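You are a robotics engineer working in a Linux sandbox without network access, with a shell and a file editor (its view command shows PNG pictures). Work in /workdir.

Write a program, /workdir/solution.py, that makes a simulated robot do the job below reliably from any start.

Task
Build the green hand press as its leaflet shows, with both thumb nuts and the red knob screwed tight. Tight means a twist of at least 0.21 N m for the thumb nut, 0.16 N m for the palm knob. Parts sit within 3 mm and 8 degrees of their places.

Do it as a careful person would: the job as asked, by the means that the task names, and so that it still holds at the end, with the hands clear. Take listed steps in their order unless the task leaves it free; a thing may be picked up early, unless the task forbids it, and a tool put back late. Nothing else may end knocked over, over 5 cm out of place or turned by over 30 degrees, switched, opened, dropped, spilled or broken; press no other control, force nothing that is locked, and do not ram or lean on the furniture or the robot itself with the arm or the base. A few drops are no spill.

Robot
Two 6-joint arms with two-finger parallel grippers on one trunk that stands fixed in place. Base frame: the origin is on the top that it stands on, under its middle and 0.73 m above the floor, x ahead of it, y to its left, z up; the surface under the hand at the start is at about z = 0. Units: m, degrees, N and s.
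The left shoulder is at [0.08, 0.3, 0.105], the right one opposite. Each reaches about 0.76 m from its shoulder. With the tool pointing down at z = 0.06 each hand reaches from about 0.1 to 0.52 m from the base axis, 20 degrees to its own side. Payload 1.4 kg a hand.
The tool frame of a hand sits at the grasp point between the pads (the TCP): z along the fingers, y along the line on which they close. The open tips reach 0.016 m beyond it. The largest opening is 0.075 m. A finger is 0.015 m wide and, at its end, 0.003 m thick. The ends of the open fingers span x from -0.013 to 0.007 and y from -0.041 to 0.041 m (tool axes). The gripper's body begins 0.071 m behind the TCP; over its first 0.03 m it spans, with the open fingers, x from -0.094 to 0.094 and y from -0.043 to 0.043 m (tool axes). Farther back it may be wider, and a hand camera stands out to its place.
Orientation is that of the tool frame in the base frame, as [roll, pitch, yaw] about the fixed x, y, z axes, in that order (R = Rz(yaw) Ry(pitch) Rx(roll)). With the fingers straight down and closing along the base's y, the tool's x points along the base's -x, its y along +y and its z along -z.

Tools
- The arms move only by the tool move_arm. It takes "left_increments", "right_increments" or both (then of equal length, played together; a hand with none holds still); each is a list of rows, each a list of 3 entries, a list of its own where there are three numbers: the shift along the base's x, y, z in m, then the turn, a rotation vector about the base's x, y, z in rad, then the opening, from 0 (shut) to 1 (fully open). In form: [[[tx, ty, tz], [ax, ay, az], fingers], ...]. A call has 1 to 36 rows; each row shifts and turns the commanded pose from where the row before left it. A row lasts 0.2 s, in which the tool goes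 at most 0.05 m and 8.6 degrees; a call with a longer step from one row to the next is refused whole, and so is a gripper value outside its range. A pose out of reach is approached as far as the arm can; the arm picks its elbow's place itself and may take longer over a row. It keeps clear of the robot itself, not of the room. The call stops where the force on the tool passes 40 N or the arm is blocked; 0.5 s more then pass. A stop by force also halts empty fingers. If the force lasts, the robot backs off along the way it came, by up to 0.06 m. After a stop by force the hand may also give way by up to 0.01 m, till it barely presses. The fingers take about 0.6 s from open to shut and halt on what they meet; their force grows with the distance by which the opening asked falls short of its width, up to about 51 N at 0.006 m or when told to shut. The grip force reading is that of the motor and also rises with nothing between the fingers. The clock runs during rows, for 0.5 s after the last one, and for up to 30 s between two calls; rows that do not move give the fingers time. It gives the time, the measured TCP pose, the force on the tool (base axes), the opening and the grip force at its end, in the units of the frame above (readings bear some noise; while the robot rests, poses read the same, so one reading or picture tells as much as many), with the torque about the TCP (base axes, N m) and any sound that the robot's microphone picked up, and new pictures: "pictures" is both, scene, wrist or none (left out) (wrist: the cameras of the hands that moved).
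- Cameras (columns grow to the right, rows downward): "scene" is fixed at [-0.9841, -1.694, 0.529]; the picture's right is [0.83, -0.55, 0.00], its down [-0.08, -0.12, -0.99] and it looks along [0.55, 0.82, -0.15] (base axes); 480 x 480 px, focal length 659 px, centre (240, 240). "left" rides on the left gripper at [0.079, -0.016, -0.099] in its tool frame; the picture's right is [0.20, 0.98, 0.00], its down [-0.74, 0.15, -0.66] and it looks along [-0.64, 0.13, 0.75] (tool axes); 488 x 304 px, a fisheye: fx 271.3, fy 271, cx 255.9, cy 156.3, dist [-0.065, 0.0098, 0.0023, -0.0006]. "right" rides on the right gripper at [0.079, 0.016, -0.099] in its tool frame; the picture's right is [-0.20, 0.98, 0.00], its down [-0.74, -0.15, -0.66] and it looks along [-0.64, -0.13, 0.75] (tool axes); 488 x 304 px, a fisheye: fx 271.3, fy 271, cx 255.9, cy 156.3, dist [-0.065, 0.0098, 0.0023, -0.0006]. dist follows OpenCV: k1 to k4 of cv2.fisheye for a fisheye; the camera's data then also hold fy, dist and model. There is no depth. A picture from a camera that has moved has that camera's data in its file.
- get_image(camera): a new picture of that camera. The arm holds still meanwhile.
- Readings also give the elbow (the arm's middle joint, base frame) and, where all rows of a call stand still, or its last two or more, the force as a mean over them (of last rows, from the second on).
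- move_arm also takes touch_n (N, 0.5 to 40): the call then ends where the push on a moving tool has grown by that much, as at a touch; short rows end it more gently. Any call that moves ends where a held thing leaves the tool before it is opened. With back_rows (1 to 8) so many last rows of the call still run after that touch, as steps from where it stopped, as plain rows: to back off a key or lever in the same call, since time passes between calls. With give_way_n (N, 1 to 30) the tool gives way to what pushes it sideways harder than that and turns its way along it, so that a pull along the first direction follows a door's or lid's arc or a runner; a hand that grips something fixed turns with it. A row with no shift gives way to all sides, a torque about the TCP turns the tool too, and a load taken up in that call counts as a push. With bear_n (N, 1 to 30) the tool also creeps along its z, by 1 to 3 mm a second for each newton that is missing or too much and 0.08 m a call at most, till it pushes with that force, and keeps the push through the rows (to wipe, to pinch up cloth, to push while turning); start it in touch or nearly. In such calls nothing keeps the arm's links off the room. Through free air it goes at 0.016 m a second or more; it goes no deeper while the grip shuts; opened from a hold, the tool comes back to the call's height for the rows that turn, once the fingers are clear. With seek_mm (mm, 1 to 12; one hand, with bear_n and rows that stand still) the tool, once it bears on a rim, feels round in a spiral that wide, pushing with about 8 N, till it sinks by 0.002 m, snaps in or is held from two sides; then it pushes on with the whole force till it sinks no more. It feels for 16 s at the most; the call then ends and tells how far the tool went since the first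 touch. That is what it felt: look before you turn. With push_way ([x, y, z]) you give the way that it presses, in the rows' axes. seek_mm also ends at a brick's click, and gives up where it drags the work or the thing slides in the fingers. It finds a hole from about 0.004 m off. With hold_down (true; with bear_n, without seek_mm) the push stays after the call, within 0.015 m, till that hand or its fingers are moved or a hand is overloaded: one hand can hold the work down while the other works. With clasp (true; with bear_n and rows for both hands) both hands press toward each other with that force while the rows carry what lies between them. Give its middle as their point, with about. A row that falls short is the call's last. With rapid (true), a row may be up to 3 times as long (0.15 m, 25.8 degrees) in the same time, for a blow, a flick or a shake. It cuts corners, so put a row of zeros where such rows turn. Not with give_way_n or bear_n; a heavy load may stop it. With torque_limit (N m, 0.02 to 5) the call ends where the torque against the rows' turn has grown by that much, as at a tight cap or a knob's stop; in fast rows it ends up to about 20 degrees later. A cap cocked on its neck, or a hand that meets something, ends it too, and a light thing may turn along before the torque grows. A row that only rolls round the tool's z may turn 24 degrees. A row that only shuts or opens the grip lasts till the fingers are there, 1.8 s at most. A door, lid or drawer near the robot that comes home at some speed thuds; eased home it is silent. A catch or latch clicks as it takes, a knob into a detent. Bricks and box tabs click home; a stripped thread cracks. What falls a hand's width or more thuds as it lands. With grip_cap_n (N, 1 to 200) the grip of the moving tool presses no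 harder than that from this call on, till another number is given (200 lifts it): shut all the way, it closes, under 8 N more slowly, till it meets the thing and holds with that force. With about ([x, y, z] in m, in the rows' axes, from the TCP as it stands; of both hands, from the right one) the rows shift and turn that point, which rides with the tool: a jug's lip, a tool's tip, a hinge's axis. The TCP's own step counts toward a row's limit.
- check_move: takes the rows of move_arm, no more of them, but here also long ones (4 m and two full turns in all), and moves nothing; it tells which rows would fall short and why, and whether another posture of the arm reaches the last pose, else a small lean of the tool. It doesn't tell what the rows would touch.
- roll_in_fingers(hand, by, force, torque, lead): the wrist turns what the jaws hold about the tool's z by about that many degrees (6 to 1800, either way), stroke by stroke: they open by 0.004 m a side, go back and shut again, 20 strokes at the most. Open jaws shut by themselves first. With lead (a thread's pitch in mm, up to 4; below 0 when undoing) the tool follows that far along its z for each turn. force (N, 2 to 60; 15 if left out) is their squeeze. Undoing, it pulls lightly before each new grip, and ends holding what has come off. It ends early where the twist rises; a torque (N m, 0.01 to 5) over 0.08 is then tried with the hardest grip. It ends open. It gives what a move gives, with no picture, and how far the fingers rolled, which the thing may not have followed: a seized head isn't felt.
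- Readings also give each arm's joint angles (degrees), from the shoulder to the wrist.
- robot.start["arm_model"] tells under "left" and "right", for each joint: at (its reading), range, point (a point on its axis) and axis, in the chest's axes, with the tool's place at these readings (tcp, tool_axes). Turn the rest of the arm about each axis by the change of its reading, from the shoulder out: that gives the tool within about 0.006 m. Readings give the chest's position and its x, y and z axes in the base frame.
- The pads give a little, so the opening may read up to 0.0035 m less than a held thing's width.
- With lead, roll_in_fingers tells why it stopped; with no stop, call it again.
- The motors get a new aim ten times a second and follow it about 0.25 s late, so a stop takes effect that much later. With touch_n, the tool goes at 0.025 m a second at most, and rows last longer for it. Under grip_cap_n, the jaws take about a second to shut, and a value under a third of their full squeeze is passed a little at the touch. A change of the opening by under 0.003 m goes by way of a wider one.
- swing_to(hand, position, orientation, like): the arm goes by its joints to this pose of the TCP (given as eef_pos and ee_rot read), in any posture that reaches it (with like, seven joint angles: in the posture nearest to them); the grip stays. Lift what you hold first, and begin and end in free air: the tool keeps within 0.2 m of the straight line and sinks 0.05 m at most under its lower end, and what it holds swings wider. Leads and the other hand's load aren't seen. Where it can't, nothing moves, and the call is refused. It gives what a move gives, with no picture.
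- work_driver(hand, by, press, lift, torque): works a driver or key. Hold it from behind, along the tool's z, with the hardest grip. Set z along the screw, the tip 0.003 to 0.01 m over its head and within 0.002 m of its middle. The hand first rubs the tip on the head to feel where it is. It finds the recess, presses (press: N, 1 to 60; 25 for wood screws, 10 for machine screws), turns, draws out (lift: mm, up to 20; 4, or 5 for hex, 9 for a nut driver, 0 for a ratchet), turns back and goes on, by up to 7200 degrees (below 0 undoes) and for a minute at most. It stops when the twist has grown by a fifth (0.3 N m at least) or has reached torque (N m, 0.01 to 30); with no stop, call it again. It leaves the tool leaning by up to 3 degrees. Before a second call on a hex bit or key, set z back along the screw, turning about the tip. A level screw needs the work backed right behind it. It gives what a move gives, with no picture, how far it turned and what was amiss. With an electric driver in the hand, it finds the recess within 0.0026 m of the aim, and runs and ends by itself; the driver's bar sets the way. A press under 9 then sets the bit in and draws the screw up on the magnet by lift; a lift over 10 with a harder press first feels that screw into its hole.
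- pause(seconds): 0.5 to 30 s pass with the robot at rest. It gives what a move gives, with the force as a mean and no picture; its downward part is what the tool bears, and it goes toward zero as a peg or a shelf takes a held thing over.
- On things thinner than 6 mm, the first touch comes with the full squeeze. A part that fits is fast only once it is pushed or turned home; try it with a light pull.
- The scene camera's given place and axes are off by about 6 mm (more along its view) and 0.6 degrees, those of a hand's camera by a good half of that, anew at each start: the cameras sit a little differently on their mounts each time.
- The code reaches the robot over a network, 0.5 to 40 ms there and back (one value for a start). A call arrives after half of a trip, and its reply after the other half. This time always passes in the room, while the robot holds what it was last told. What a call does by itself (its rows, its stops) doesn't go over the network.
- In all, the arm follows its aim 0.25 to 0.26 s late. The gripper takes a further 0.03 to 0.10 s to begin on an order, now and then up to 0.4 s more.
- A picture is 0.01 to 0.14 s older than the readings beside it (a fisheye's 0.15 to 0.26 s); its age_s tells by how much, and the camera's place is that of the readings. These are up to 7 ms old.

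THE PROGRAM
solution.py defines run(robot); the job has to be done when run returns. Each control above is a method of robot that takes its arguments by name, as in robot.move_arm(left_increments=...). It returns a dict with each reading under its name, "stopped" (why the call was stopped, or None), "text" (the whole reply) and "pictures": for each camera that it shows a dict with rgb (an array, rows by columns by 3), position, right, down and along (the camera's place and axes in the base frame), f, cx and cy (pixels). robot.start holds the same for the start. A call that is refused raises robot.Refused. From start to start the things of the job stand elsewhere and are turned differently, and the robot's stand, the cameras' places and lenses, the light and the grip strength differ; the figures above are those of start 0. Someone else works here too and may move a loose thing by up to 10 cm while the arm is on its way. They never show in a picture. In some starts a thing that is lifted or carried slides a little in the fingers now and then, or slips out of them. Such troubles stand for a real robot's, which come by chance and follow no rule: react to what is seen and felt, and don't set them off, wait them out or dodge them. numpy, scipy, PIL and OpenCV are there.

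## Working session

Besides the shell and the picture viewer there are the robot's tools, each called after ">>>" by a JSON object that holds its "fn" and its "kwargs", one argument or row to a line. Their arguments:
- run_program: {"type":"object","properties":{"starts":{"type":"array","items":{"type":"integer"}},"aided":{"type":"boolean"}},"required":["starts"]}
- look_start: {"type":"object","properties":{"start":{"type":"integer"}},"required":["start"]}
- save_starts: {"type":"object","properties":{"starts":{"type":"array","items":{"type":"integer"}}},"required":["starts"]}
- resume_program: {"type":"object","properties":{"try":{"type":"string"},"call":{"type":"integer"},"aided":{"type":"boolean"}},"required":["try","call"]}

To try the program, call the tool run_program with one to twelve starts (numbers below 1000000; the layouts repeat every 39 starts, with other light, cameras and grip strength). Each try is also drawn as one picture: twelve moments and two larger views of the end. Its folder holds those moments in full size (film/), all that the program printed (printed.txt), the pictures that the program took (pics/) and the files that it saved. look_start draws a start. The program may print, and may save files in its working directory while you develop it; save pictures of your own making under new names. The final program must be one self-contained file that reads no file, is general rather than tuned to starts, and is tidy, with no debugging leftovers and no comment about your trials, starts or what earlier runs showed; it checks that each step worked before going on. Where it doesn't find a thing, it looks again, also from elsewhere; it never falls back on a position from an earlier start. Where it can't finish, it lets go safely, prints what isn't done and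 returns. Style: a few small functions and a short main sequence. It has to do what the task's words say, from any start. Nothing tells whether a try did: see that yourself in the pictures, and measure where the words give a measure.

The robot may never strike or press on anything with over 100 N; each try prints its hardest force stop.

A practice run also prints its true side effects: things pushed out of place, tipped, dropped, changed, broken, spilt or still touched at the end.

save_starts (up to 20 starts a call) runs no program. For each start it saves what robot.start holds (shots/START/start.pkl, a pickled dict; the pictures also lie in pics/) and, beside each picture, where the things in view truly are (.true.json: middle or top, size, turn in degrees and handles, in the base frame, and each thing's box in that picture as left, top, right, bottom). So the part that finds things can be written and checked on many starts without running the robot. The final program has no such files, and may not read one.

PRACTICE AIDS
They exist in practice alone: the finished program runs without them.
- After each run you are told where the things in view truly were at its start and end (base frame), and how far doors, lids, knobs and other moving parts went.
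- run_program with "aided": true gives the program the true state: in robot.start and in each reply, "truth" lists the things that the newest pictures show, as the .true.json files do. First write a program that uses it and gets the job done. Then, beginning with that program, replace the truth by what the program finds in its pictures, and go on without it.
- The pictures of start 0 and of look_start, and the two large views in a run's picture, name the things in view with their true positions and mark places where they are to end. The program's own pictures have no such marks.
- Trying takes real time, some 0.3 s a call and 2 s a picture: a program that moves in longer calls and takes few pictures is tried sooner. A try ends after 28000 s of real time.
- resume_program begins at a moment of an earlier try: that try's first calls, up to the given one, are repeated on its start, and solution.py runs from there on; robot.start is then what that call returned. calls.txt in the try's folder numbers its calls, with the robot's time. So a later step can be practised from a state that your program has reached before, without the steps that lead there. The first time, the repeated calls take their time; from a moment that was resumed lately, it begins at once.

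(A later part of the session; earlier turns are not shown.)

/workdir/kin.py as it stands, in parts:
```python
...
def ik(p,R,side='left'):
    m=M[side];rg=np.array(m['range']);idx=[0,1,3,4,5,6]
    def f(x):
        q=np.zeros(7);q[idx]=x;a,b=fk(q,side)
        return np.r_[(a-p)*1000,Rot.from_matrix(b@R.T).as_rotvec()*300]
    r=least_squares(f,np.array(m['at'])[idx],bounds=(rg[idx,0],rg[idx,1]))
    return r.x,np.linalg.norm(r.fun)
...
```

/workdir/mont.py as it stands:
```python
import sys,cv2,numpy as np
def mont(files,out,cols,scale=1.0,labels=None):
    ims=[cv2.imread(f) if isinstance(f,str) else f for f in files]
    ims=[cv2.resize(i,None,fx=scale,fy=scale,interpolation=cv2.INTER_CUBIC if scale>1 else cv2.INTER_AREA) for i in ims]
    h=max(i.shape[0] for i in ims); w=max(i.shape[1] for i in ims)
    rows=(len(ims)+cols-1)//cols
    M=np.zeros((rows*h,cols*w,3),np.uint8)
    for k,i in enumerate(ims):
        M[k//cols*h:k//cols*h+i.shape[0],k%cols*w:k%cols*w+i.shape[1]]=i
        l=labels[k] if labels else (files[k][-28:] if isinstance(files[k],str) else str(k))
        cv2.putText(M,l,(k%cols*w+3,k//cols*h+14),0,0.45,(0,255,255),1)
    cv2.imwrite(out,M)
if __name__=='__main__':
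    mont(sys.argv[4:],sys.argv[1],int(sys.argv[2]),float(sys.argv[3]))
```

View /workdir/tmp/m1.png

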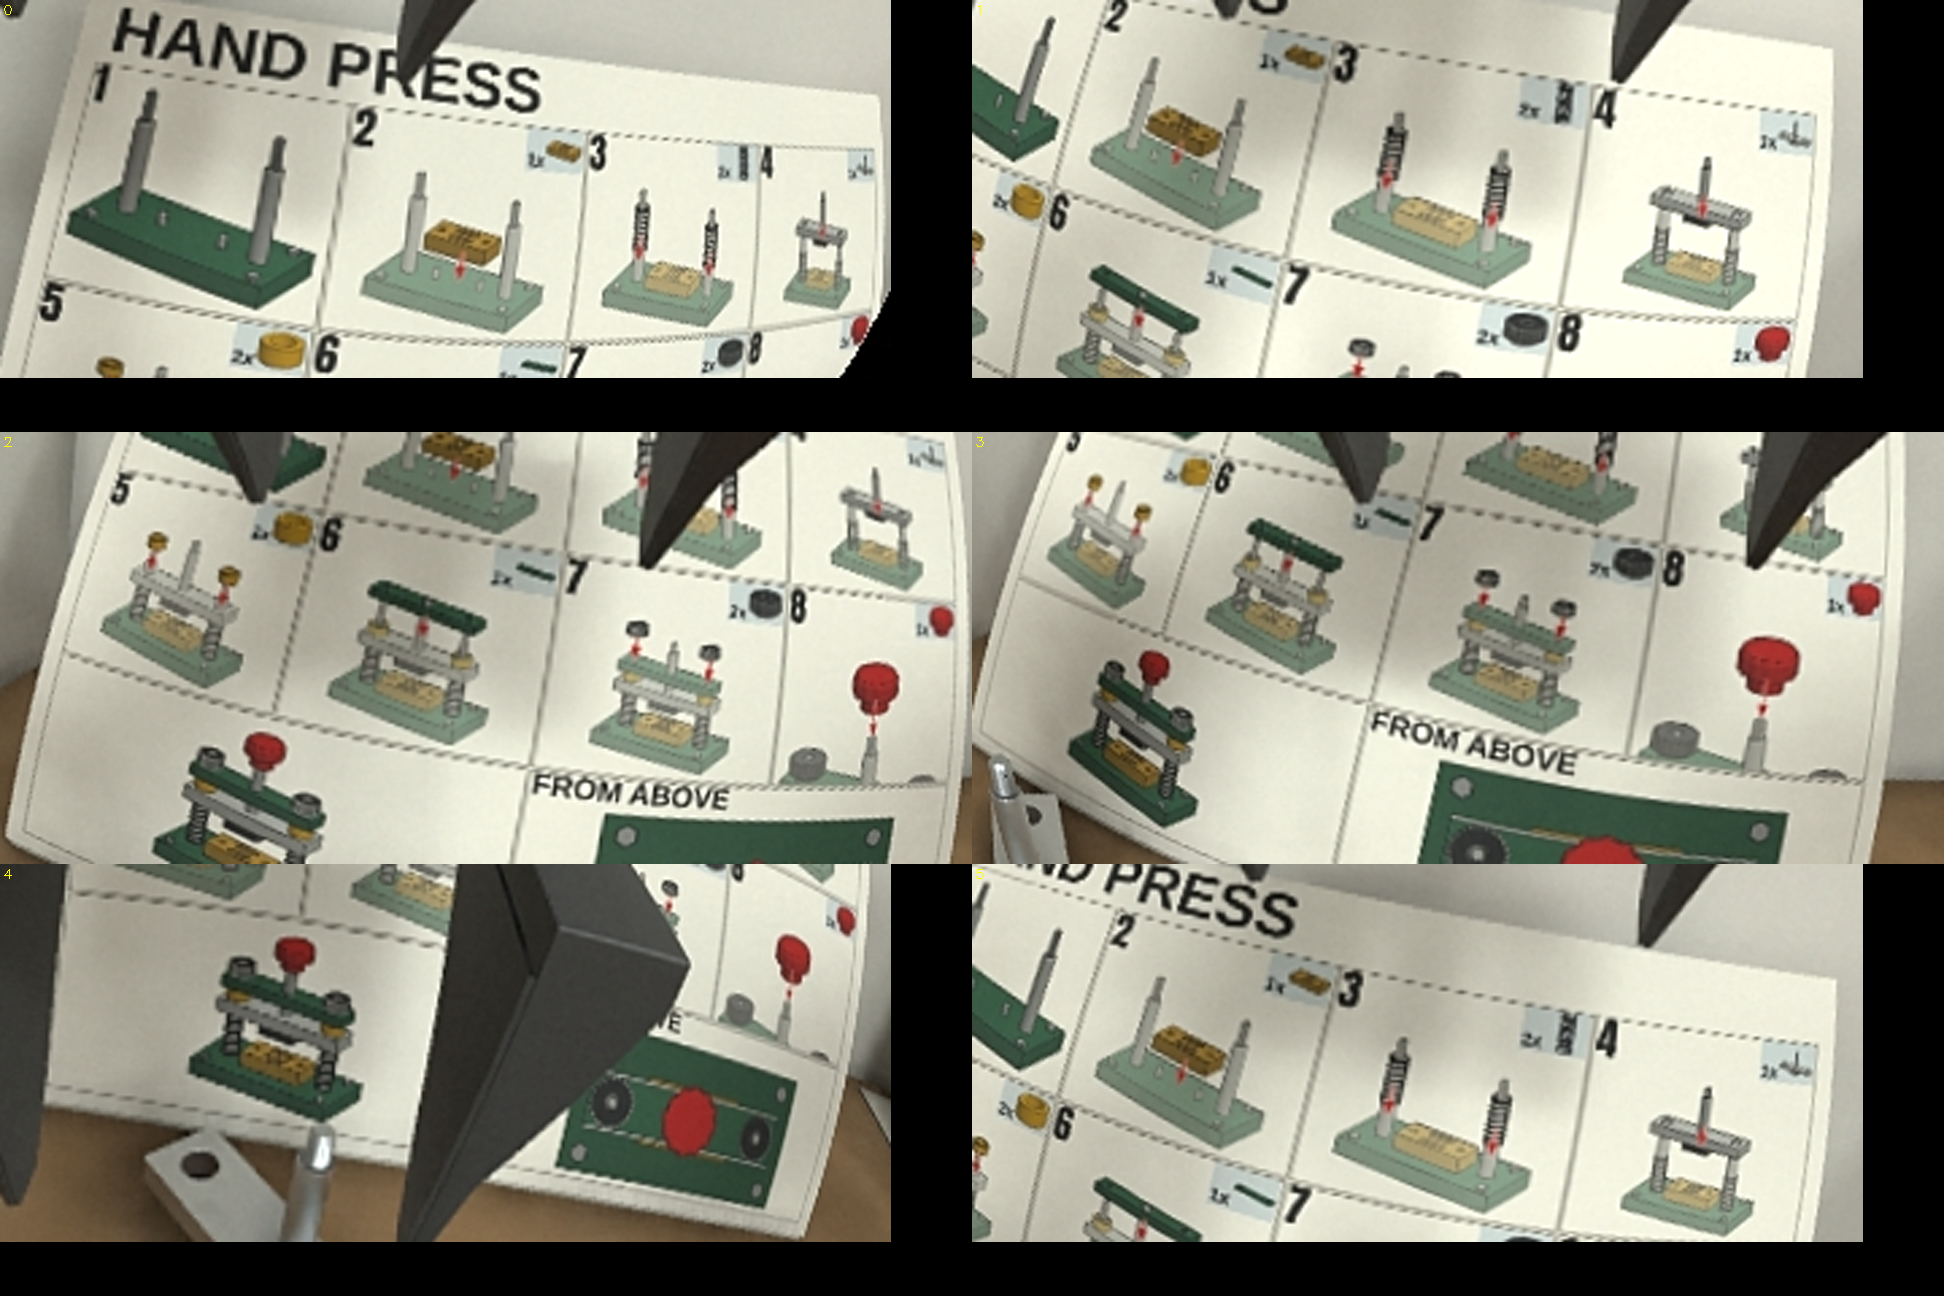

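```bash
cd /workdir
cat > far.py <<'E'
import json,numpy as np
for s in range(39):
    th={}
    for c in ['scene','left','right']:
        for t in json.load(open(f'shots/{s}/pics/000_{c}.true.json'))['things']:
            th[(t['name'],tuple(t['centre']))]=t
    o=[];n=0
    for t in th.values():
        if t['name'] in ('brass die','press ram','press bridge','return spring','stop collar','thumb nut','palm knob'):
            n+=1
            x,y,_=t['centre'];r=np.hypot(x-.06,y-.3);rr=np.hypot(x-.06,y+.3)
            if r>0.455 or r<0.125:o.append(f"{t['name'].split()[1]}({x:.2f},{y:.2f}) r={r:.2f}/{rr:.2f}")
    print(s,n,o)
E
python3 far.py
python3 - <<'E'
import json,cv2,numpy as np
for n,px in (('014',[(95,66),(187,74),(87,104),(187,119)]),):
    c=json.load(open(f'/workdir/runs/004_start0/pics/{n}_left.json'))
    K=np.array([[c['f'],0,c['cx']],[0,c['fy'],c['cy']],[0,0,1]])
    u=cv2.fisheye.undistortPoints(np.array(px,float)[None],K,np.array(c['dist']))[0]
    d=np.c_[u,np.ones(len(u))]@np.array([c['right'],c['down'],c['along']]);p=np.array(c['position'])
    print(p+d*((0.018-p[2])/d[:,2:]))
E
```

```text
0 10 ['knob(0.33,-0.07) r=0.46/0.36']
1 10 ['die(0.28,-0.11) r=0.47/0.29']
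2 10 ['bridge(0.41,-0.00) r=0.46/0.46', 'nut(0.36,-0.12) r=0.52/0.35']
3 10 ['bridge(0.47,0.01) r=0.50/0.51', 'knob(0.29,-0.12) r=0.48/0.30']
4 10 ['spring(0.16,0.30) r=0.10/0.60']
5 10 ['ram(0.53,0.39) r=0.48/0.84', 'collar(0.44,0.02) r=0.47/0.49', 'nut(0.37,-0.21) r=0.59/0.32']
6 10 ['spring(0.47,0.76) r=0.62/1.14']
7 10 ['ram(0.15,0.36) r=0.11/0.67', 'bridge(0.44,-0.06) r=0.53/0.45']
8 10 ['collar(0.14,0.24) r=0.10/0.55', 'knob(0.29,-0.13) r=0.49/0.29']
9 9 []
10 10 ['spring(0.17,0.26) r=0.12/0.58']
11 10 ['nut(0.45,-0.03) r=0.51/0.48']
12 10 ['bridge(0.34,-0.11) r=0.50/0.34', 'spring(0.41,-0.02) r=0.47/0.45', 'knob(0.17,0.26) r=0.12/0.57']
13 10 ['nut(0.50,-0.15) r=0.63/0.47']
14 10 ['die(0.40,-0.10) r=0.52/0.40', 'nut(0.48,0.03) r=0.50/0.53']
15 10 ['bridge(0.44,0.02) r=0.47/0.50', 'collar(0.15,0.23) r=0.12/0.54']
16 10 []
17 10 []
18 10 ['spring(0.17,0.26) r=0.11/0.57']
19 10 ['die(0.27,-0.13) r=0.48/0.27', 'collar(0.16,0.23) r=0.12/0.54', 'nut(0.37,-0.06) r=0.47/0.39', 'nut(0.46,-0.10) r=0.57/0.45']
20 10 ['die(0.15,0.21) r=0.12/0.52', 'bridge(0.43,-0.17) r=0.60/0.39']
21 10 ['collar(0.59,0.40) r=0.54/0.87']
22 10 ['bridge(0.43,-0.03) r=0.49/0.45', 'collar(0.14,0.25) r=0.09/0.56']
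23 10 ['die(0.34,-0.08) r=0.47/0.36', 'bridge(0.43,-0.09) r=0.53/0.43']
24 8 []
25 10 ['bridge(0.39,-0.02) r=0.46/0.43']
26 10 []
27 10 ['nut(0.37,-0.06) r=0.47/0.39']
28 10 []
29 10 ['bridge(0.33,-0.14) r=0.51/0.31']
30 9 ['bridge(0.41,-0.06) r=0.50/0.42', 'knob(0.31,-0.09) r=0.46/0.33']
31 10 ['bridge(0.39,-0.06) r=0.49/0.41', 'nut(0.15,0.23) r=0.11/0.54']
32 10 []
33 10 ['bridge(0.41,-0.08) r=0.52/0.42']
34 8 ['ram(0.45,0.56) r=0.47/0.94']
35 10 ['bridge(0.43,0.02) r=0.46/0.49']
36 10 ['die(0.48,-0.02) r=0.53/0.51']
37 10 ['nut(0.50,-0.02) r=0.54/0.52', 'knob(0.43,0.03) r=0.46/0.50']
38 10 ['die(0.43,0.04) r=0.46/0.50', 'bridge(0.29,-0.17) r=0.52/0.27', 'spring(0.43,-0.07) r=0.53/0.44']
[[0.31527189 0.15244808 0.018     ]
 [0.31405632 0.25947259 0.018     ]
 [0.36616023 0.13492578 0.018     ]
 [0.36745217 0.26372207 0.018     ]]
```

```bash
cd /workdir; cat > dev_head.py <<'E'
import numpy as np, pickle
from scipy.spatial.transform import Rotation as Rot
D=np.diag([-1.,1,-1])
LOG=[]
def ori(yaw=0,pitch=0,roll=0):
    return Rot.from_euler('ZYX',[yaw,-pitch,roll],degrees=True).as_matrix()@D
def pose(o,side='left'):
    return np.array(o[side+'_eef_pos']),Rot.from_euler('xyz',o[side+'_ee_rot'],degrees=True).as_matrix()
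class Arm:
    def __init__(s,robot,side):
        s.r=robot;s.side=side;s.o=robot.start
        s.p,s.R=pose(s.o,side);s.g=1.0
        LOG.append(dict(tag='start',o=s.o))
    def go(s,p,R=None,g=None,pic='none',tag='',step=0.03,still=2,**k):
        R=s.R if R is None else R; g=s.g if g is None else g
        d=np.array(p)-s.p;w=Rot.from_matrix(R@s.R.T).as_rotvec()
        n=int(max(1,np.ceil(np.linalg.norm(d)/step),np.ceil(np.linalg.norm(w)/0.12)))
        rows=[[list(d/n),list(w/n),g]]*n+[[[0,0,0],[0,0,0],g]]*still
        o=s.r.move_arm(**{s.side+'_increments':rows},pictures=pic,**k)
        s.p=np.array(p,float);s.R=R;s.g=g;s.o=o
        LOG.append(dict(tag=tag,p=s.p,R=R,o=o))
        short=[k for k in o if 'out of reach' in k]
        if o['stopped'] or short:
            print(tag,'STOP',o['stopped'],[o[k] for k in short]);s.p,s.R=pose(o,s.side)
        return o
def save():
    pickle.dump(LOG,open('log.pkl','wb'))
E
cat dev_head.py > solution.py; cat >> solution.py <<'E'
CAM=np.array([0.079,-0.016,-0.099]);AL=np.array([-0.64,0.13,0.75]);DN=np.array([-0.74,0.15,-0.66])
def aim(t,R,dist,up=18):
    d=AL*np.cos(np.radians(up))-DN*np.sin(np.radians(up))
    return np.array(t)-R@(CAM+d*dist)
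def run(robot):
    L=Arm(robot,'left')
    L.go([0.35,0.3,0.15],ori(0,5))
    B=[0.345,0.2,0.02]
    for yaw,pitch,dist,up in [(0,10,0.25,15),(-30,10,0.25,15),(-60,5,0.25,15),(-90,0,0.25,15),(30,5,0.25,15),(60,0,0.25,15),(0,0,.25,22),(0,20,0.28,10)]:
        R=ori(yaw,pitch);L.go(aim(B,R,dist,up),R,pic='wrist',tag='base')
    R=ori(0,0);L.go([0.25,0.2,0.15],R)
    for p,R in [([0.27,0.2,0.06],ori(0,0)),([0.28,0.2,0.09],ori(0,20)),([0.28,0.17,0.12],ori(0,25))]:
        L.go(p,R,pic='wrist',tag='base')
    L.go([0.28,0.2,0.15],ori(0,0))
    T={'bridge':([0.276,0.117,0.012],[-70,-30,20]),'nut':([0.182,0.202,0.014],[-70,-30]),'die':([0.153,0.435,0.016],[90,50,10]),'collar':([0.358,0.431,0.012],[50,10]),'spring':([0.346,0.337,0.04],[30,0]),'ram':([0.458,0.271,0.03],[30,0,-30]),'knob':([0.334,-0.071,0.025],[-50,-80])}
    for n,(t,yaws) in T.items():
        for k,yaw in enumerate(yaws):
            R=ori(yaw,0 if k==0 and n!='ram' else 15)
            p=aim(t,R,{'ram':0.19,'bridge':0.15,'spring':0.14}.get(n,0.13))
            Rh=ori(yaw,15)
            L.go([L.p[0],L.p[1],0.15]);L.go([p[0],p[1],0.15],Rh)
            L.go(p,R,pic='wrist',tag=n)
    save()
E
```

```text
(no output)
```

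>>> {"fn": "run_program", "kwargs": {
  "starts": [0]
}}

```text
start 0: the program ran to its end; ended at 108 s after 65 calls; force stops 2, the hardest at 40 N; side effects: none; picture: runs/005_start0/film.png
truly, at the start (base frame, m): brass die middle [0.153, 0.435, 0.008], turned 164.0 degrees; press ram middle [0.458, 0.271, 0.045], turned -135.0 degrees; press bridge middle [0.276, 0.117, 0.006], turned 113.0 degrees; return spring middle [0.346, 0.337, 0.025], turned -163.0 degrees; stop collar middle [0.358, 0.431, 0.006], turned -30.0 degrees; return spring middle [0.234, 0.295, 0.025], turned -34.0 degrees; stop collar middle [0.169, 0.057, 0.006], turned -99.0 degrees; thumb nut middle [0.4, -0.001, 0.007], turned 97.0 degrees; thumb nut middle [0.182, 0.202, 0.007], turned 47.0 degrees; palm knob middle [0.334, -0.071, 0.015], turned 162.0 degrees; separator drum middle [0.455, -0.254, 0.031], turned -86.0 degrees; orange rotor middle [0.273, -0.262, 0.013], turned -70.0 degrees; rotor nut middle [0.243, -0.357, 0.007], turned 90.0 degrees; catch cup middle [0.468, -0.482, 0.028], turned 90.0 degrees; hand press leaflet middle [0.632, 0.188, 0.133], turned -90.0 degrees; gate rest middle [0.238, -0.452, 0.007], turned 0.0 degrees
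truly, at the end (base frame, m): brass die middle [0.153, 0.435, 0.008], turned 164.0 degrees; press ram middle [0.458, 0.271, 0.045], turned -135.0 degrees; press bridge middle [0.276, 0.117, 0.006], turned 113.0 degrees; return spring middle [0.346, 0.337, 0.025], turned -163.0 degrees; return spring middle [0.234, 0.295, 0.025], turned -34.0 degrees; stop collar middle [0.169, 0.057, 0.006], turned -99.0 degrees; thumb nut middle [0.4, -0.001, 0.007], turned 97.0 degrees; thumb nut middle [0.182, 0.202, 0.007], turned 47.0 degrees; palm knob middle [0.397, -0.061, 0.015], turned 161.0 degrees; separator drum middle [0.455, -0.254, 0.031], turned -86.0 degrees; orange rotor middle [0.273, -0.262, 0.013], turned -70.0 degrees; rotor nut middle [0.243, -0.357, 0.007], turned 90.0 degrees; catch cup middle [0.468, -0.482, 0.028], turned 90.0 degrees; gate rest middle [0.238, -0.452, 0.007], turned 0.0 degrees; spring separator leaflet middle [0.632, -0.422, 0.133], turned -90.0 degrees; feed hopper middle [0.398, -0.587, 0.023], turned 90.0 degrees
nut STOP None ["row 4 (row 4: the arm would meet the robot's body; short by 0.013 m and 0.0 degrees)"]
 STOP stopped in row 18 (left hand): the arm was blocked (forearm on something outside); the commanded pose is now the measured one []
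die STOP stopped in row 1 (left hand): the arm was blocked; the commanded pose is now the measured one []
 STOP stopped in row 3 (left hand): the arm was blocked (forearm on something outside); the commanded pose is now the measured one []
die STOP stopped in row 2 (left hand): the arm was blocked; the commanded pose is now the measured one []
 STOP stopped in row 1 (left hand): the arm was blocked (forearm on something outside); the commanded pose is now the measured one []
 STOP stopped in row 2 (left hand): the arm was blocked; the commanded pose is now the measured one []
die STOP stopped in row 3 (left hand): the arm was blocked; the commanded pose is now the measured one []
 STOP stopped in row 3 (left hand): the force on the tool passed its limit at 40 N (the readings are from after the stop); the commanded pose is now the measured one []
collar STOP stopped in row 2 (left hand): the arm was blocked; the commanded pose is now the measured one []
 STOP stopped in row 3 (left hand): the force on the tool passed its limit at 40 N (the readings are from after the stop); the commanded pose is now the measured one []
collar STOP stopped in row 11 (left hand): the arm was blocked; the commanded pose is now the measured one []
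 STOP stopped in row 3 (left hand): the arm was blocked; the commanded pose is now the measured one []
 STOP None ['row 12 (row 12: joint 4 at its end (1 is at the shoulder); short by 0.008 m and 0.0 degrees)']
knob STOP None ['row 1 (row 1: joint 4 at its end (1 is at the shoulder); short by 0.009 m and 2.0 degrees)']
 STOP None ['row 1 (row 1: joint 4 at its end (1 is at the shoulder); short by 0.017 m and 0.0 degrees)']
 STOP None ['row 2 (row 2: joint 4 at its end (1 is at the shoulder); short by 0.01 m and 6.0 degrees)']
```

View /workdir/runs/005_start0/film.png

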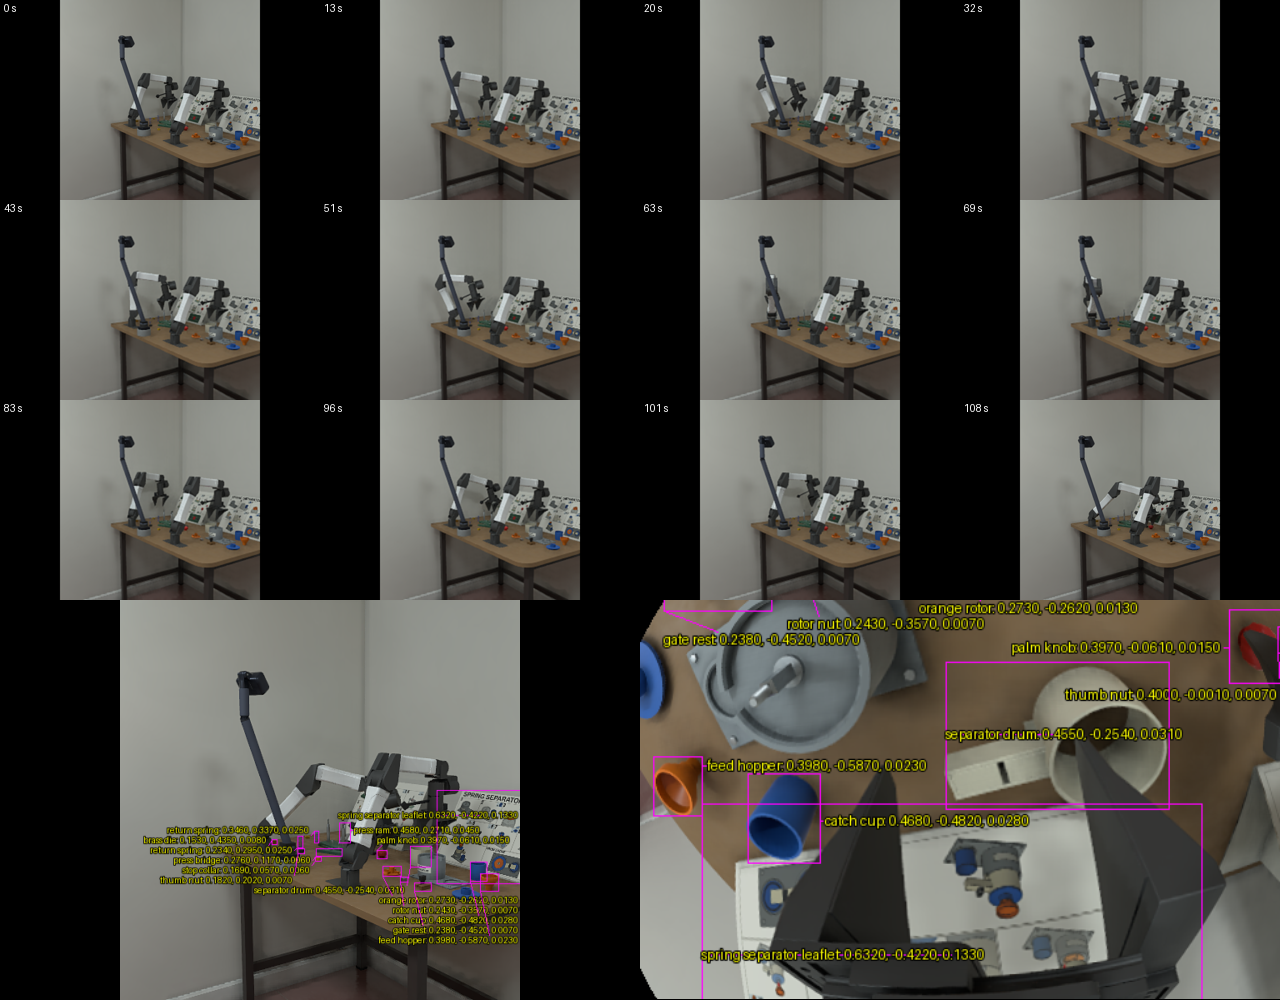

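```bash
cd /workdir; ls runs/005_start0 runs/005_start0/film; python3 - <<'E'
import pickle,numpy as np
from mont import mont
np.set_printoptions(precision=3,suppress=True,linewidth=200)
L=pickle.load(open('runs/005_start0/log.pkl','rb'))
ims=[];lab=[]
for i,e in enumerate(L):
    o=e['o']
    if 14<i<30: print(i,e['tag'],e.get('p'),o['left_eef_pos'],o['left_ee_rot'],o['left_joint angles'],o['left_elbow'])
    if 'left' in o.get('pictures',{}) and i: ims.append(o['pictures']['left']['rgb'][:,:,::-1].copy());lab.append(f"{i} {e['tag']}")
mont(ims,'tmp/m1.png',4,1,lab)
E
```

```text
runs/005_start0:
calls.txt
film
film.png
log.pkl
pics
printed.txt
solution.py

runs/005_start0/film:
00_0s.png
01_13s.png
02_20s.png
03_32s.png
04_43s.png
05_51s.png
06_63s.png
07_69s.png
08_83s.png
09_96s.png
10_101s.png
11_108s.png
15  [0.28 0.2  0.15] [0.281, 0.2003, 0.1487] [179.9, 0.3, -179.6] [20.8, 2.3, 0.0, 96.8, 80.7, 90.2, 21.1] [0.0891, 0.289, 0.3691]
16  [0.288 0.098 0.15 ] [0.2855, 0.1012, 0.1495] [-180.0, 14.1, 110.5] [41.6, 3.3, 0.0, 94.8, 69.4, 83.5, -27.1] [0.0859, 0.277, 0.3691]
17 bridge [0.288 0.098 0.051] [0.2852, 0.0978, 0.0517] [-179.5, 0.2, 109.4] [45.2, 17.2, 0.0, 101.5, 61.3, 89.4, -25.4] [0.129, 0.23, 0.3569]
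18  [0.288 0.098 0.15 ] [0.286, 0.0962, 0.1482] [-179.6, 0.4, 109.4] [45.3, 15.9, 0.0, 81.1, 82.8, 89.5, -25.3] [0.125, 0.2338, 0.3589]
19  [0.288 0.115 0.15 ] [0.2848, 0.1154, 0.1477] [-179.8, 14.4, 149.1] [39.2, 0.5, 0.0, 98.1, 67.1, 91.8, 8.0] [0.0771, 0.2858, 0.3691]
20 bridge [0.288 0.115 0.055] [0.2808, 0.1211, 0.0594] [179.2, 13.7, 149.8] [39.4, 1.5, 0.0, 117.3, 47.7, 93.0, 8.9] [0.0809, 0.283, 0.369]
21  [0.288 0.115 0.15 ] [0.2885, 0.1159, 0.1475] [179.7, 15.2, 149.9] [39.1, 0.4, 0.0, 98.3, 66.2, 92.7, 8.7] [0.0769, 0.286, 0.369]
22  [0.285 0.125 0.15 ] [0.2825, 0.123, 0.1484] [-179.8, 14.7, -160.7] [38.4, 0.5, 0.0, 97.6, 73.8, 102.2, 56.7] [0.0779, 0.2859, 0.3688]
23 bridge [0.285 0.125 0.055] [0.2815, 0.1245, 0.0539] [179.9, 14.5, -160.4] [38.3, 2.4, 0.0, 117.3, 52.6, 102.3, 57.1] [0.084, 0.2811, 0.3688]
24  [0.285 0.125 0.15 ] [0.2824, 0.1248, 0.1464] [-179.9, 14.6, -160.4] [38.1, 0.4, 0.0, 98.2, 73.4, 102.3, 56.8] [0.077, 0.2871, 0.3689]
25  [0.198 0.176 0.15 ] [0.1994, 0.1769, 0.1498] [179.2, 15.2, 110.4] [41.9, -22.7, 0.0, 116.2, 72.6, 83.7, -26.9] [-0.0013, 0.355, 0.3489]
26 nut [0.198 0.176 0.034] [0.1969, 0.1773, 0.0336] [-179.5, -0.1, 109.3] [47.0, -6.4, 0.0, 131.9, 54.8, 89.6, -23.7] [0.0529, 0.307, 0.3669]
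27  [0.198 0.176 0.15 ] [0.1977, 0.1767, 0.1459] [-179.7, 0.2, 109.4] [47.0, -10.3, 0.0, 109.2, 81.1, 89.6, -23.6] [0.041, 0.32, 0.3651]
28  [0.205 0.195 0.15 ] [0.2022, 0.1964, 0.1491] [-179.9, 14.3, 149.1] [35.9, -24.3, 0.0, 117.3, 72.7, 91.1, 4.8] [-0.0118, 0.352, 0.3461]
29 nut [0.205 0.195 0.041] [0.1985, 0.198, 0.0534] [-179.9, 13.9, 149.3] [36.2, -24.8, 0.0, 139.4, 51.5, 91.2, 5.3] [-0.0131, 0.3539, 0.345]
```

View /workdir/tmp/m1.png

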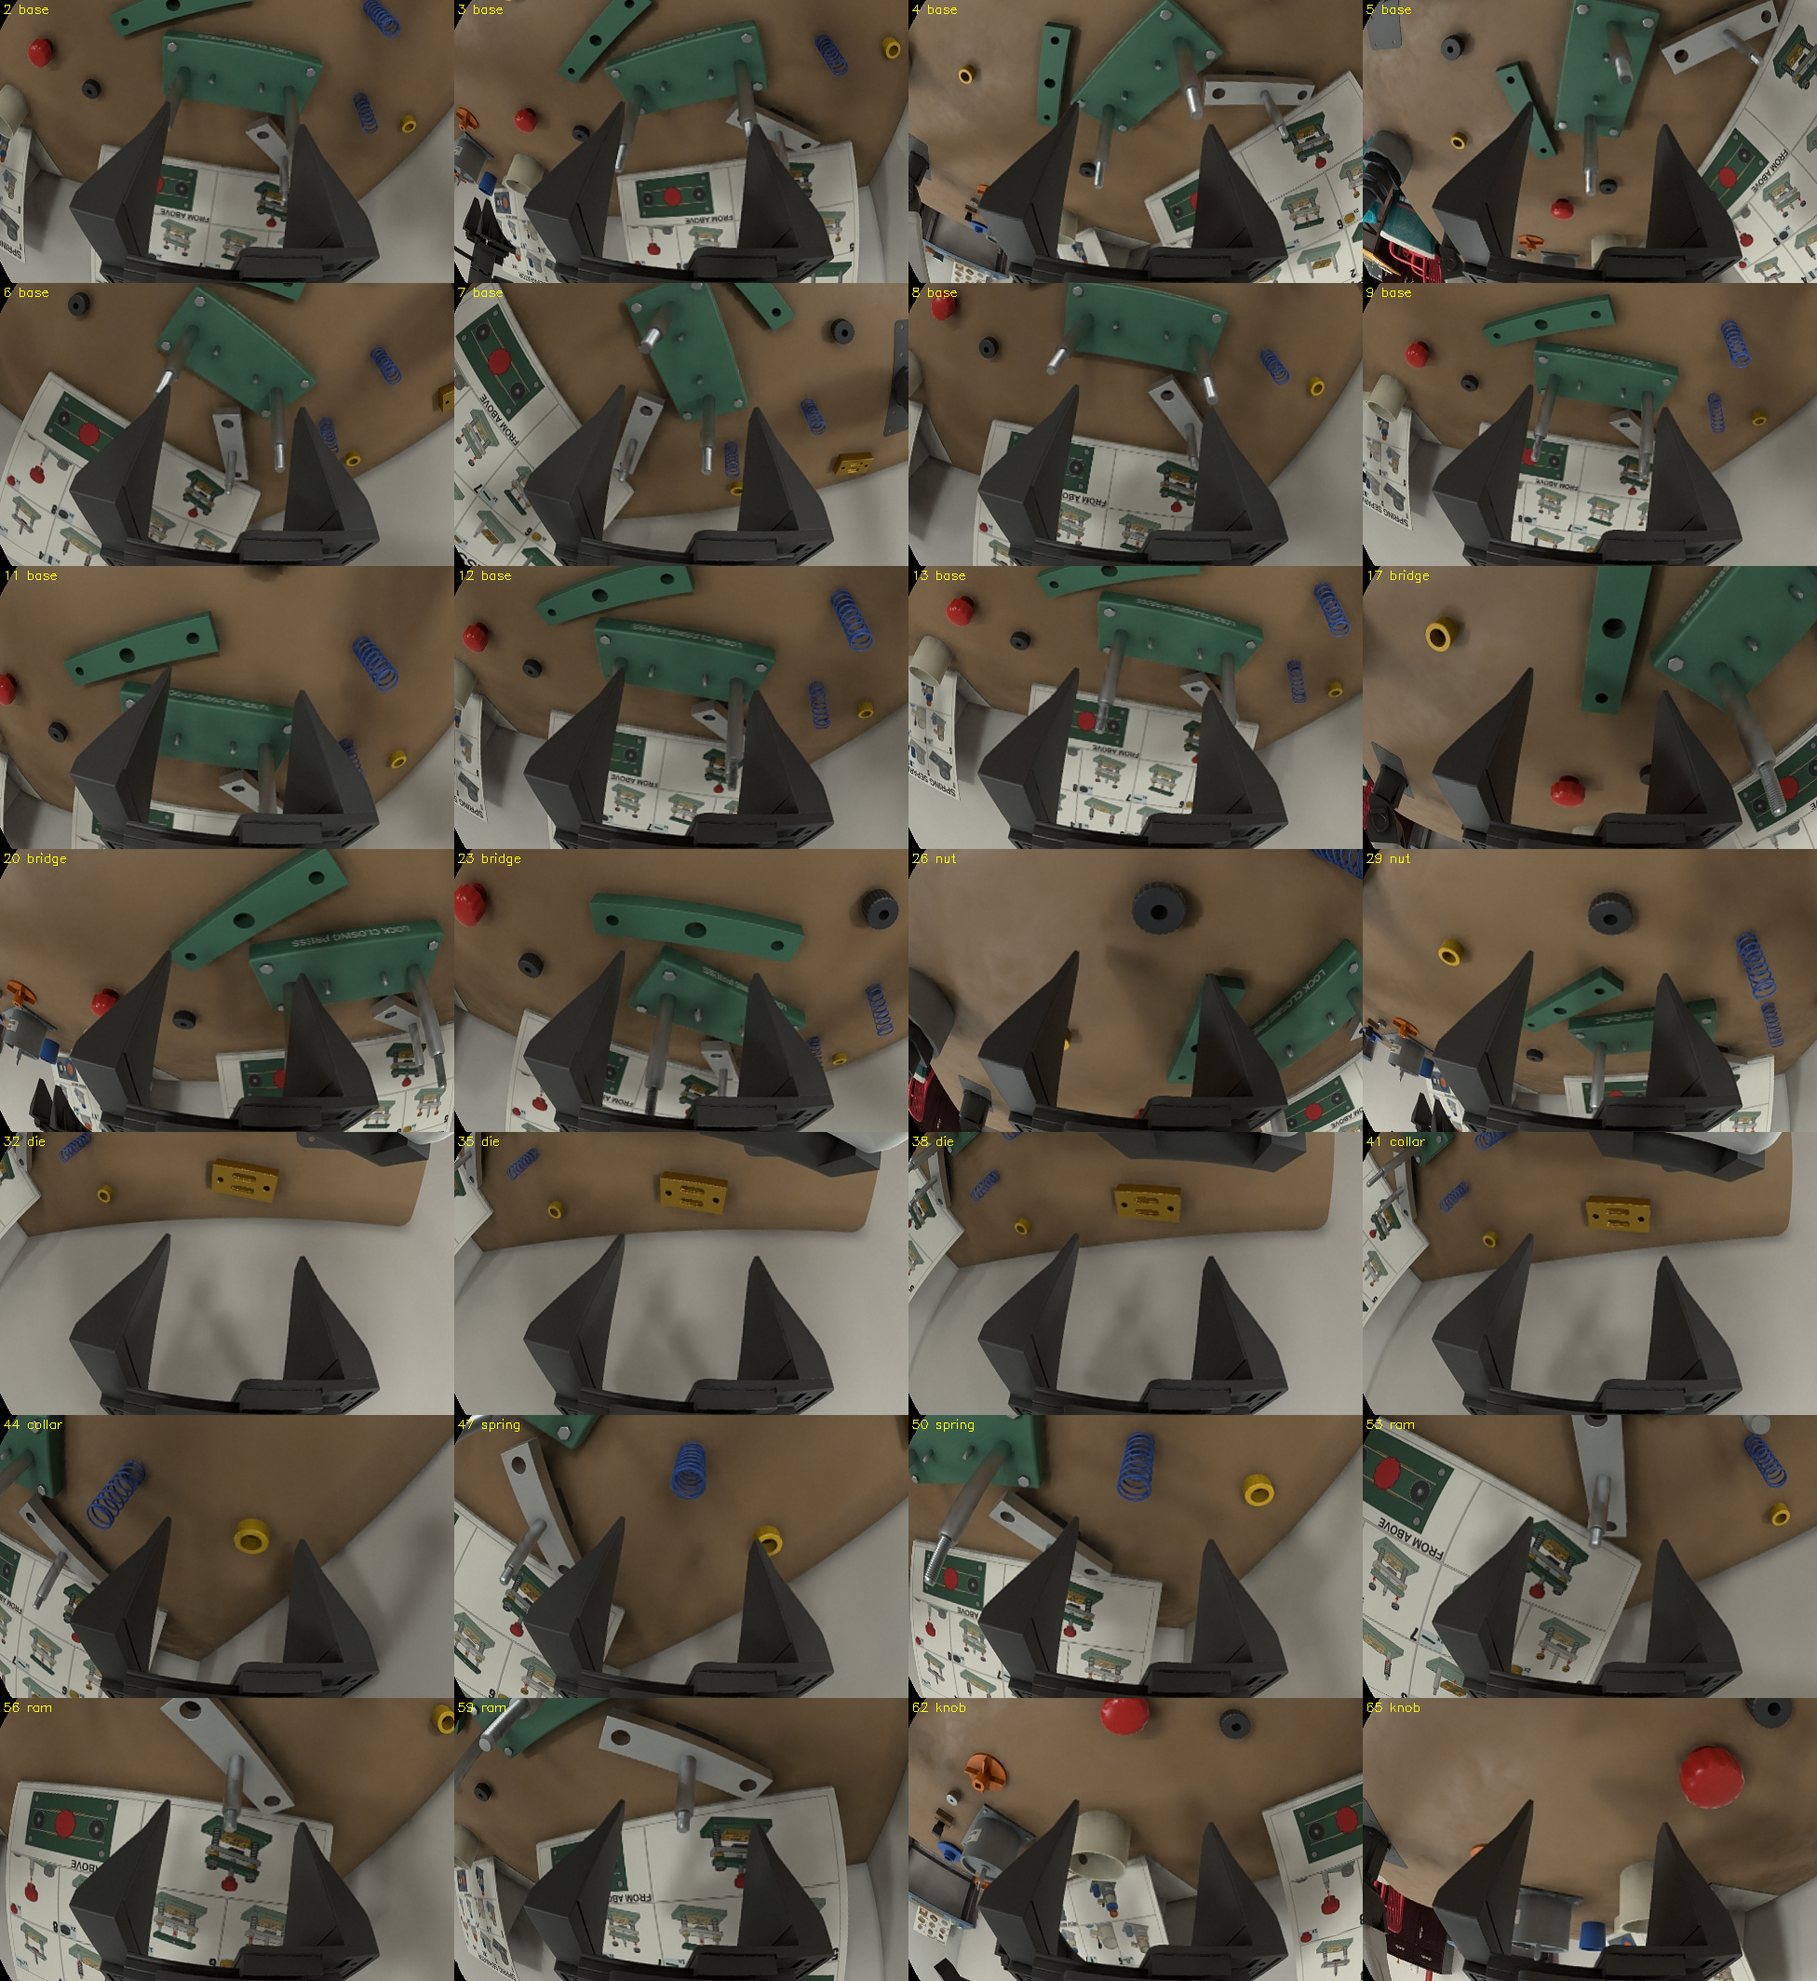

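```bash
cd /workdir; python3 - <<'E'
import pickle,numpy as np
np.set_printoptions(precision=3,suppress=True,linewidth=200)
L=pickle.load(open('runs/005_start0/log.pkl','rb'))
for i,e in enumerate(L):
    o=e['o']
    if 29<i<48: print(i,e['tag'],e.get('p'),o['left_eef_pos'],o['left_ee_rot'],o['left_joint angles'],o['left_elbow'],o['left_force'])
print(L[31]['o'].keys())
E
python3 mont.py tmp/m2.png 3 1.3 runs/005_start0/film/0[67]*.png shots/{6,8,16,21}/pics/000_scene.png
```

```text
30  [0.199 0.198 0.15 ] [0.2048, 0.1938, 0.1486] [-179.8, 15.1, 149.3] [36.1, -24.3, 0.0, 117.4, 71.8, 91.2, 5.1] [-0.0119, 0.352, 0.3461] [-1.0, 0.8, -0.7]
31  [0.147 0.465 0.15 ] [0.1363, 0.391, 0.1563] [-175.8, 11.5, -108.8] [-57.0, -34.9, 0.0, 120.6, 82.1, 88.7, 13.9] [-0.0108, 0.1899, 0.321] [1.4, 3.5, 0.1]
32 die [0.147 0.465 0.036] [0.1333, 0.3876, 0.1577] [-174.3, 11.3, -110.2] [-59.1, -35.7, 0.0, 120.6, 82.9, 86.5, 10.5] [-0.009, 0.1849, 0.32] [0.0, 0.1, 0.5]
33  [0.133 0.388 0.15 ] [0.1341, 0.3885, 0.1498] [-175.2, 11.3, -109.0] [-57.9, -35.9, 0.0, 122.5, 81.3, 87.9, 12.8] [-0.012, 0.1861, 0.319] [0.8, 0.0, 0.2]
34  [0.163 0.457 0.15 ] [0.1312, 0.3851, 0.1517] [-175.7, 10.1, -111.0] [-57.7, -35.4, 0.0, 121.8, 82.9, 87.8, 11.1] [-0.0109, 0.1878, 0.3199] [0.0, 0.3, 0.1]
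35 die [0.163 0.457 0.043] [0.119, 0.3835, 0.1478] [-173.9, 10.8, -110.2] [-65.2, -38.1, 0.0, 123.8, 83.1, 84.8, 4.6] [-0.0, 0.17, 0.3131] [3.7, -6.7, 0.5]
36  [0.119 0.384 0.15 ] [0.1048, 0.3865, 0.1498] [-171.2, 12.8, -107.8] [-77.3, -40.0, 0.0, 124.0, 84.0, 80.1, -5.1] [0.0269, 0.154, 0.307] [2.8, -5.1, -0.1]
37  [0.175 0.445 0.15 ] [0.1151, 0.378, 0.1487] [-172.1, 9.9, -113.3] [-68.4, -38.3, 0.0, 123.7, 84.8, 81.8, -1.7] [0.0069, 0.1669, 0.312] [0.6, -1.3, 0.7]
38 die [0.175 0.445 0.043] [0.1165, 0.3757, 0.1438] [-171.9, 9.6, -117.2] [-66.9, -38.1, 0.0, 124.9, 84.3, 81.2, -4.1] [0.0039, 0.168, 0.3132] [-0.6, -1.0, -0.9]
39  [0.117 0.376 0.15 ] [0.1162, 0.3739, 0.1494] [-171.8, 8.9, -116.8] [-66.8, -37.7, 0.0, 123.4, 85.9, 81.3, -3.6] [0.0041, 0.17, 0.3141] [-0.1, -0.7, -1.2]
40  [0.372 0.458 0.15 ] [0.126, 0.3708, 0.1514] [-171.9, 7.4, -118.3] [-61.1, -35.8, 0.0, 122.3, 86.0, 82.0, 0.6] [-0.0052, 0.1818, 0.3188] [0.9, -0.8, 0.9]
41 collar [0.372 0.458 0.032] [0.1262, 0.3679, 0.1508] [-172.0, 6.2, -119.9] [-60.0, -35.2, 0.0, 122.4, 86.6, 82.0, 0.0] [-0.006, 0.1859, 0.3211] [0.8, -0.4, -1.5]
42  [0.126 0.368 0.15 ] [0.1259, 0.3678, 0.1507] [-172.0, 6.2, -120.0] [-60.1, -35.2, 0.0, 122.4, 86.6, 81.9, -0.1] [-0.0061, 0.185, 0.3212] [0.2, 0.4, -0.2]
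43  [0.38  0.441 0.15 ] [0.1356, 0.3671, 0.1509] [-172.0, 6.0, -123.7] [-55.2, -33.7, 0.0, 121.8, 85.7, 82.1, 1.0] [-0.0123, 0.196, 0.325] [0.7, -1.7, 0.8]
44 collar [0.38  0.441 0.039] [0.332, 0.411, 0.0469] [-174.6, 7.3, -165.2] [-24.5, 10.8, 0.0, 110.1, 52.9, 83.4, -9.6] [0.123, 0.3292, 0.3639] [1.6, -0.1, 0.9]
45  [0.332 0.411 0.15 ] [0.3281, 0.4083, 0.0761] [-174.2, 6.5, -164.5] [-24.5, 9.0, 0.0, 105.4, 60.1, 83.3, -9.0] [0.1162, 0.3248, 0.3659] [-0.3, 0.2, -0.2]
46  [0.366 0.354 0.15 ] [0.3684, 0.3558, 0.1442] [-179.7, 14.8, -150.3] [-10.4, 5.1, 0.0, 94.1, 66.6, 94.6, 18.7] [0.1031, 0.3082, 0.3681] [-0.6, -0.3, -0.7]
47 spring [0.366 0.354 0.069] [0.3678, 0.3563, 0.067] [179.2, 0.1, -149.6] [-12.4, 19.3, 0.0, 95.2, 65.6, 90.8, 18.0] [0.1651, 0.3229, 0.3539] [-1.8, -0.3, -0.9]
dict_keys(['stopped', 'text', 'clock', 'left_eef_pos', 'left_ee_rot', 'left_force', 'left_wrist_torque', 'left_finger_gap', 'left_finger_force', 'left_joint angles', 'left_elbow', 'right_eef_pos', 'right_ee_rot', 'right_force', 'right_wrist_torque', 'right_finger_gap', 'right_finger_force', 'right_joint angles', 'right_elbow', "left joints allow a turn about the tool's z of", 'the left forearm leant on something, up to 69 N', 'chest position', 'chest axes', 'hardest press of base, trunk or arm so far', 'stops so far', 'stopped in row 18 (left hand)', 'pictures'])
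```

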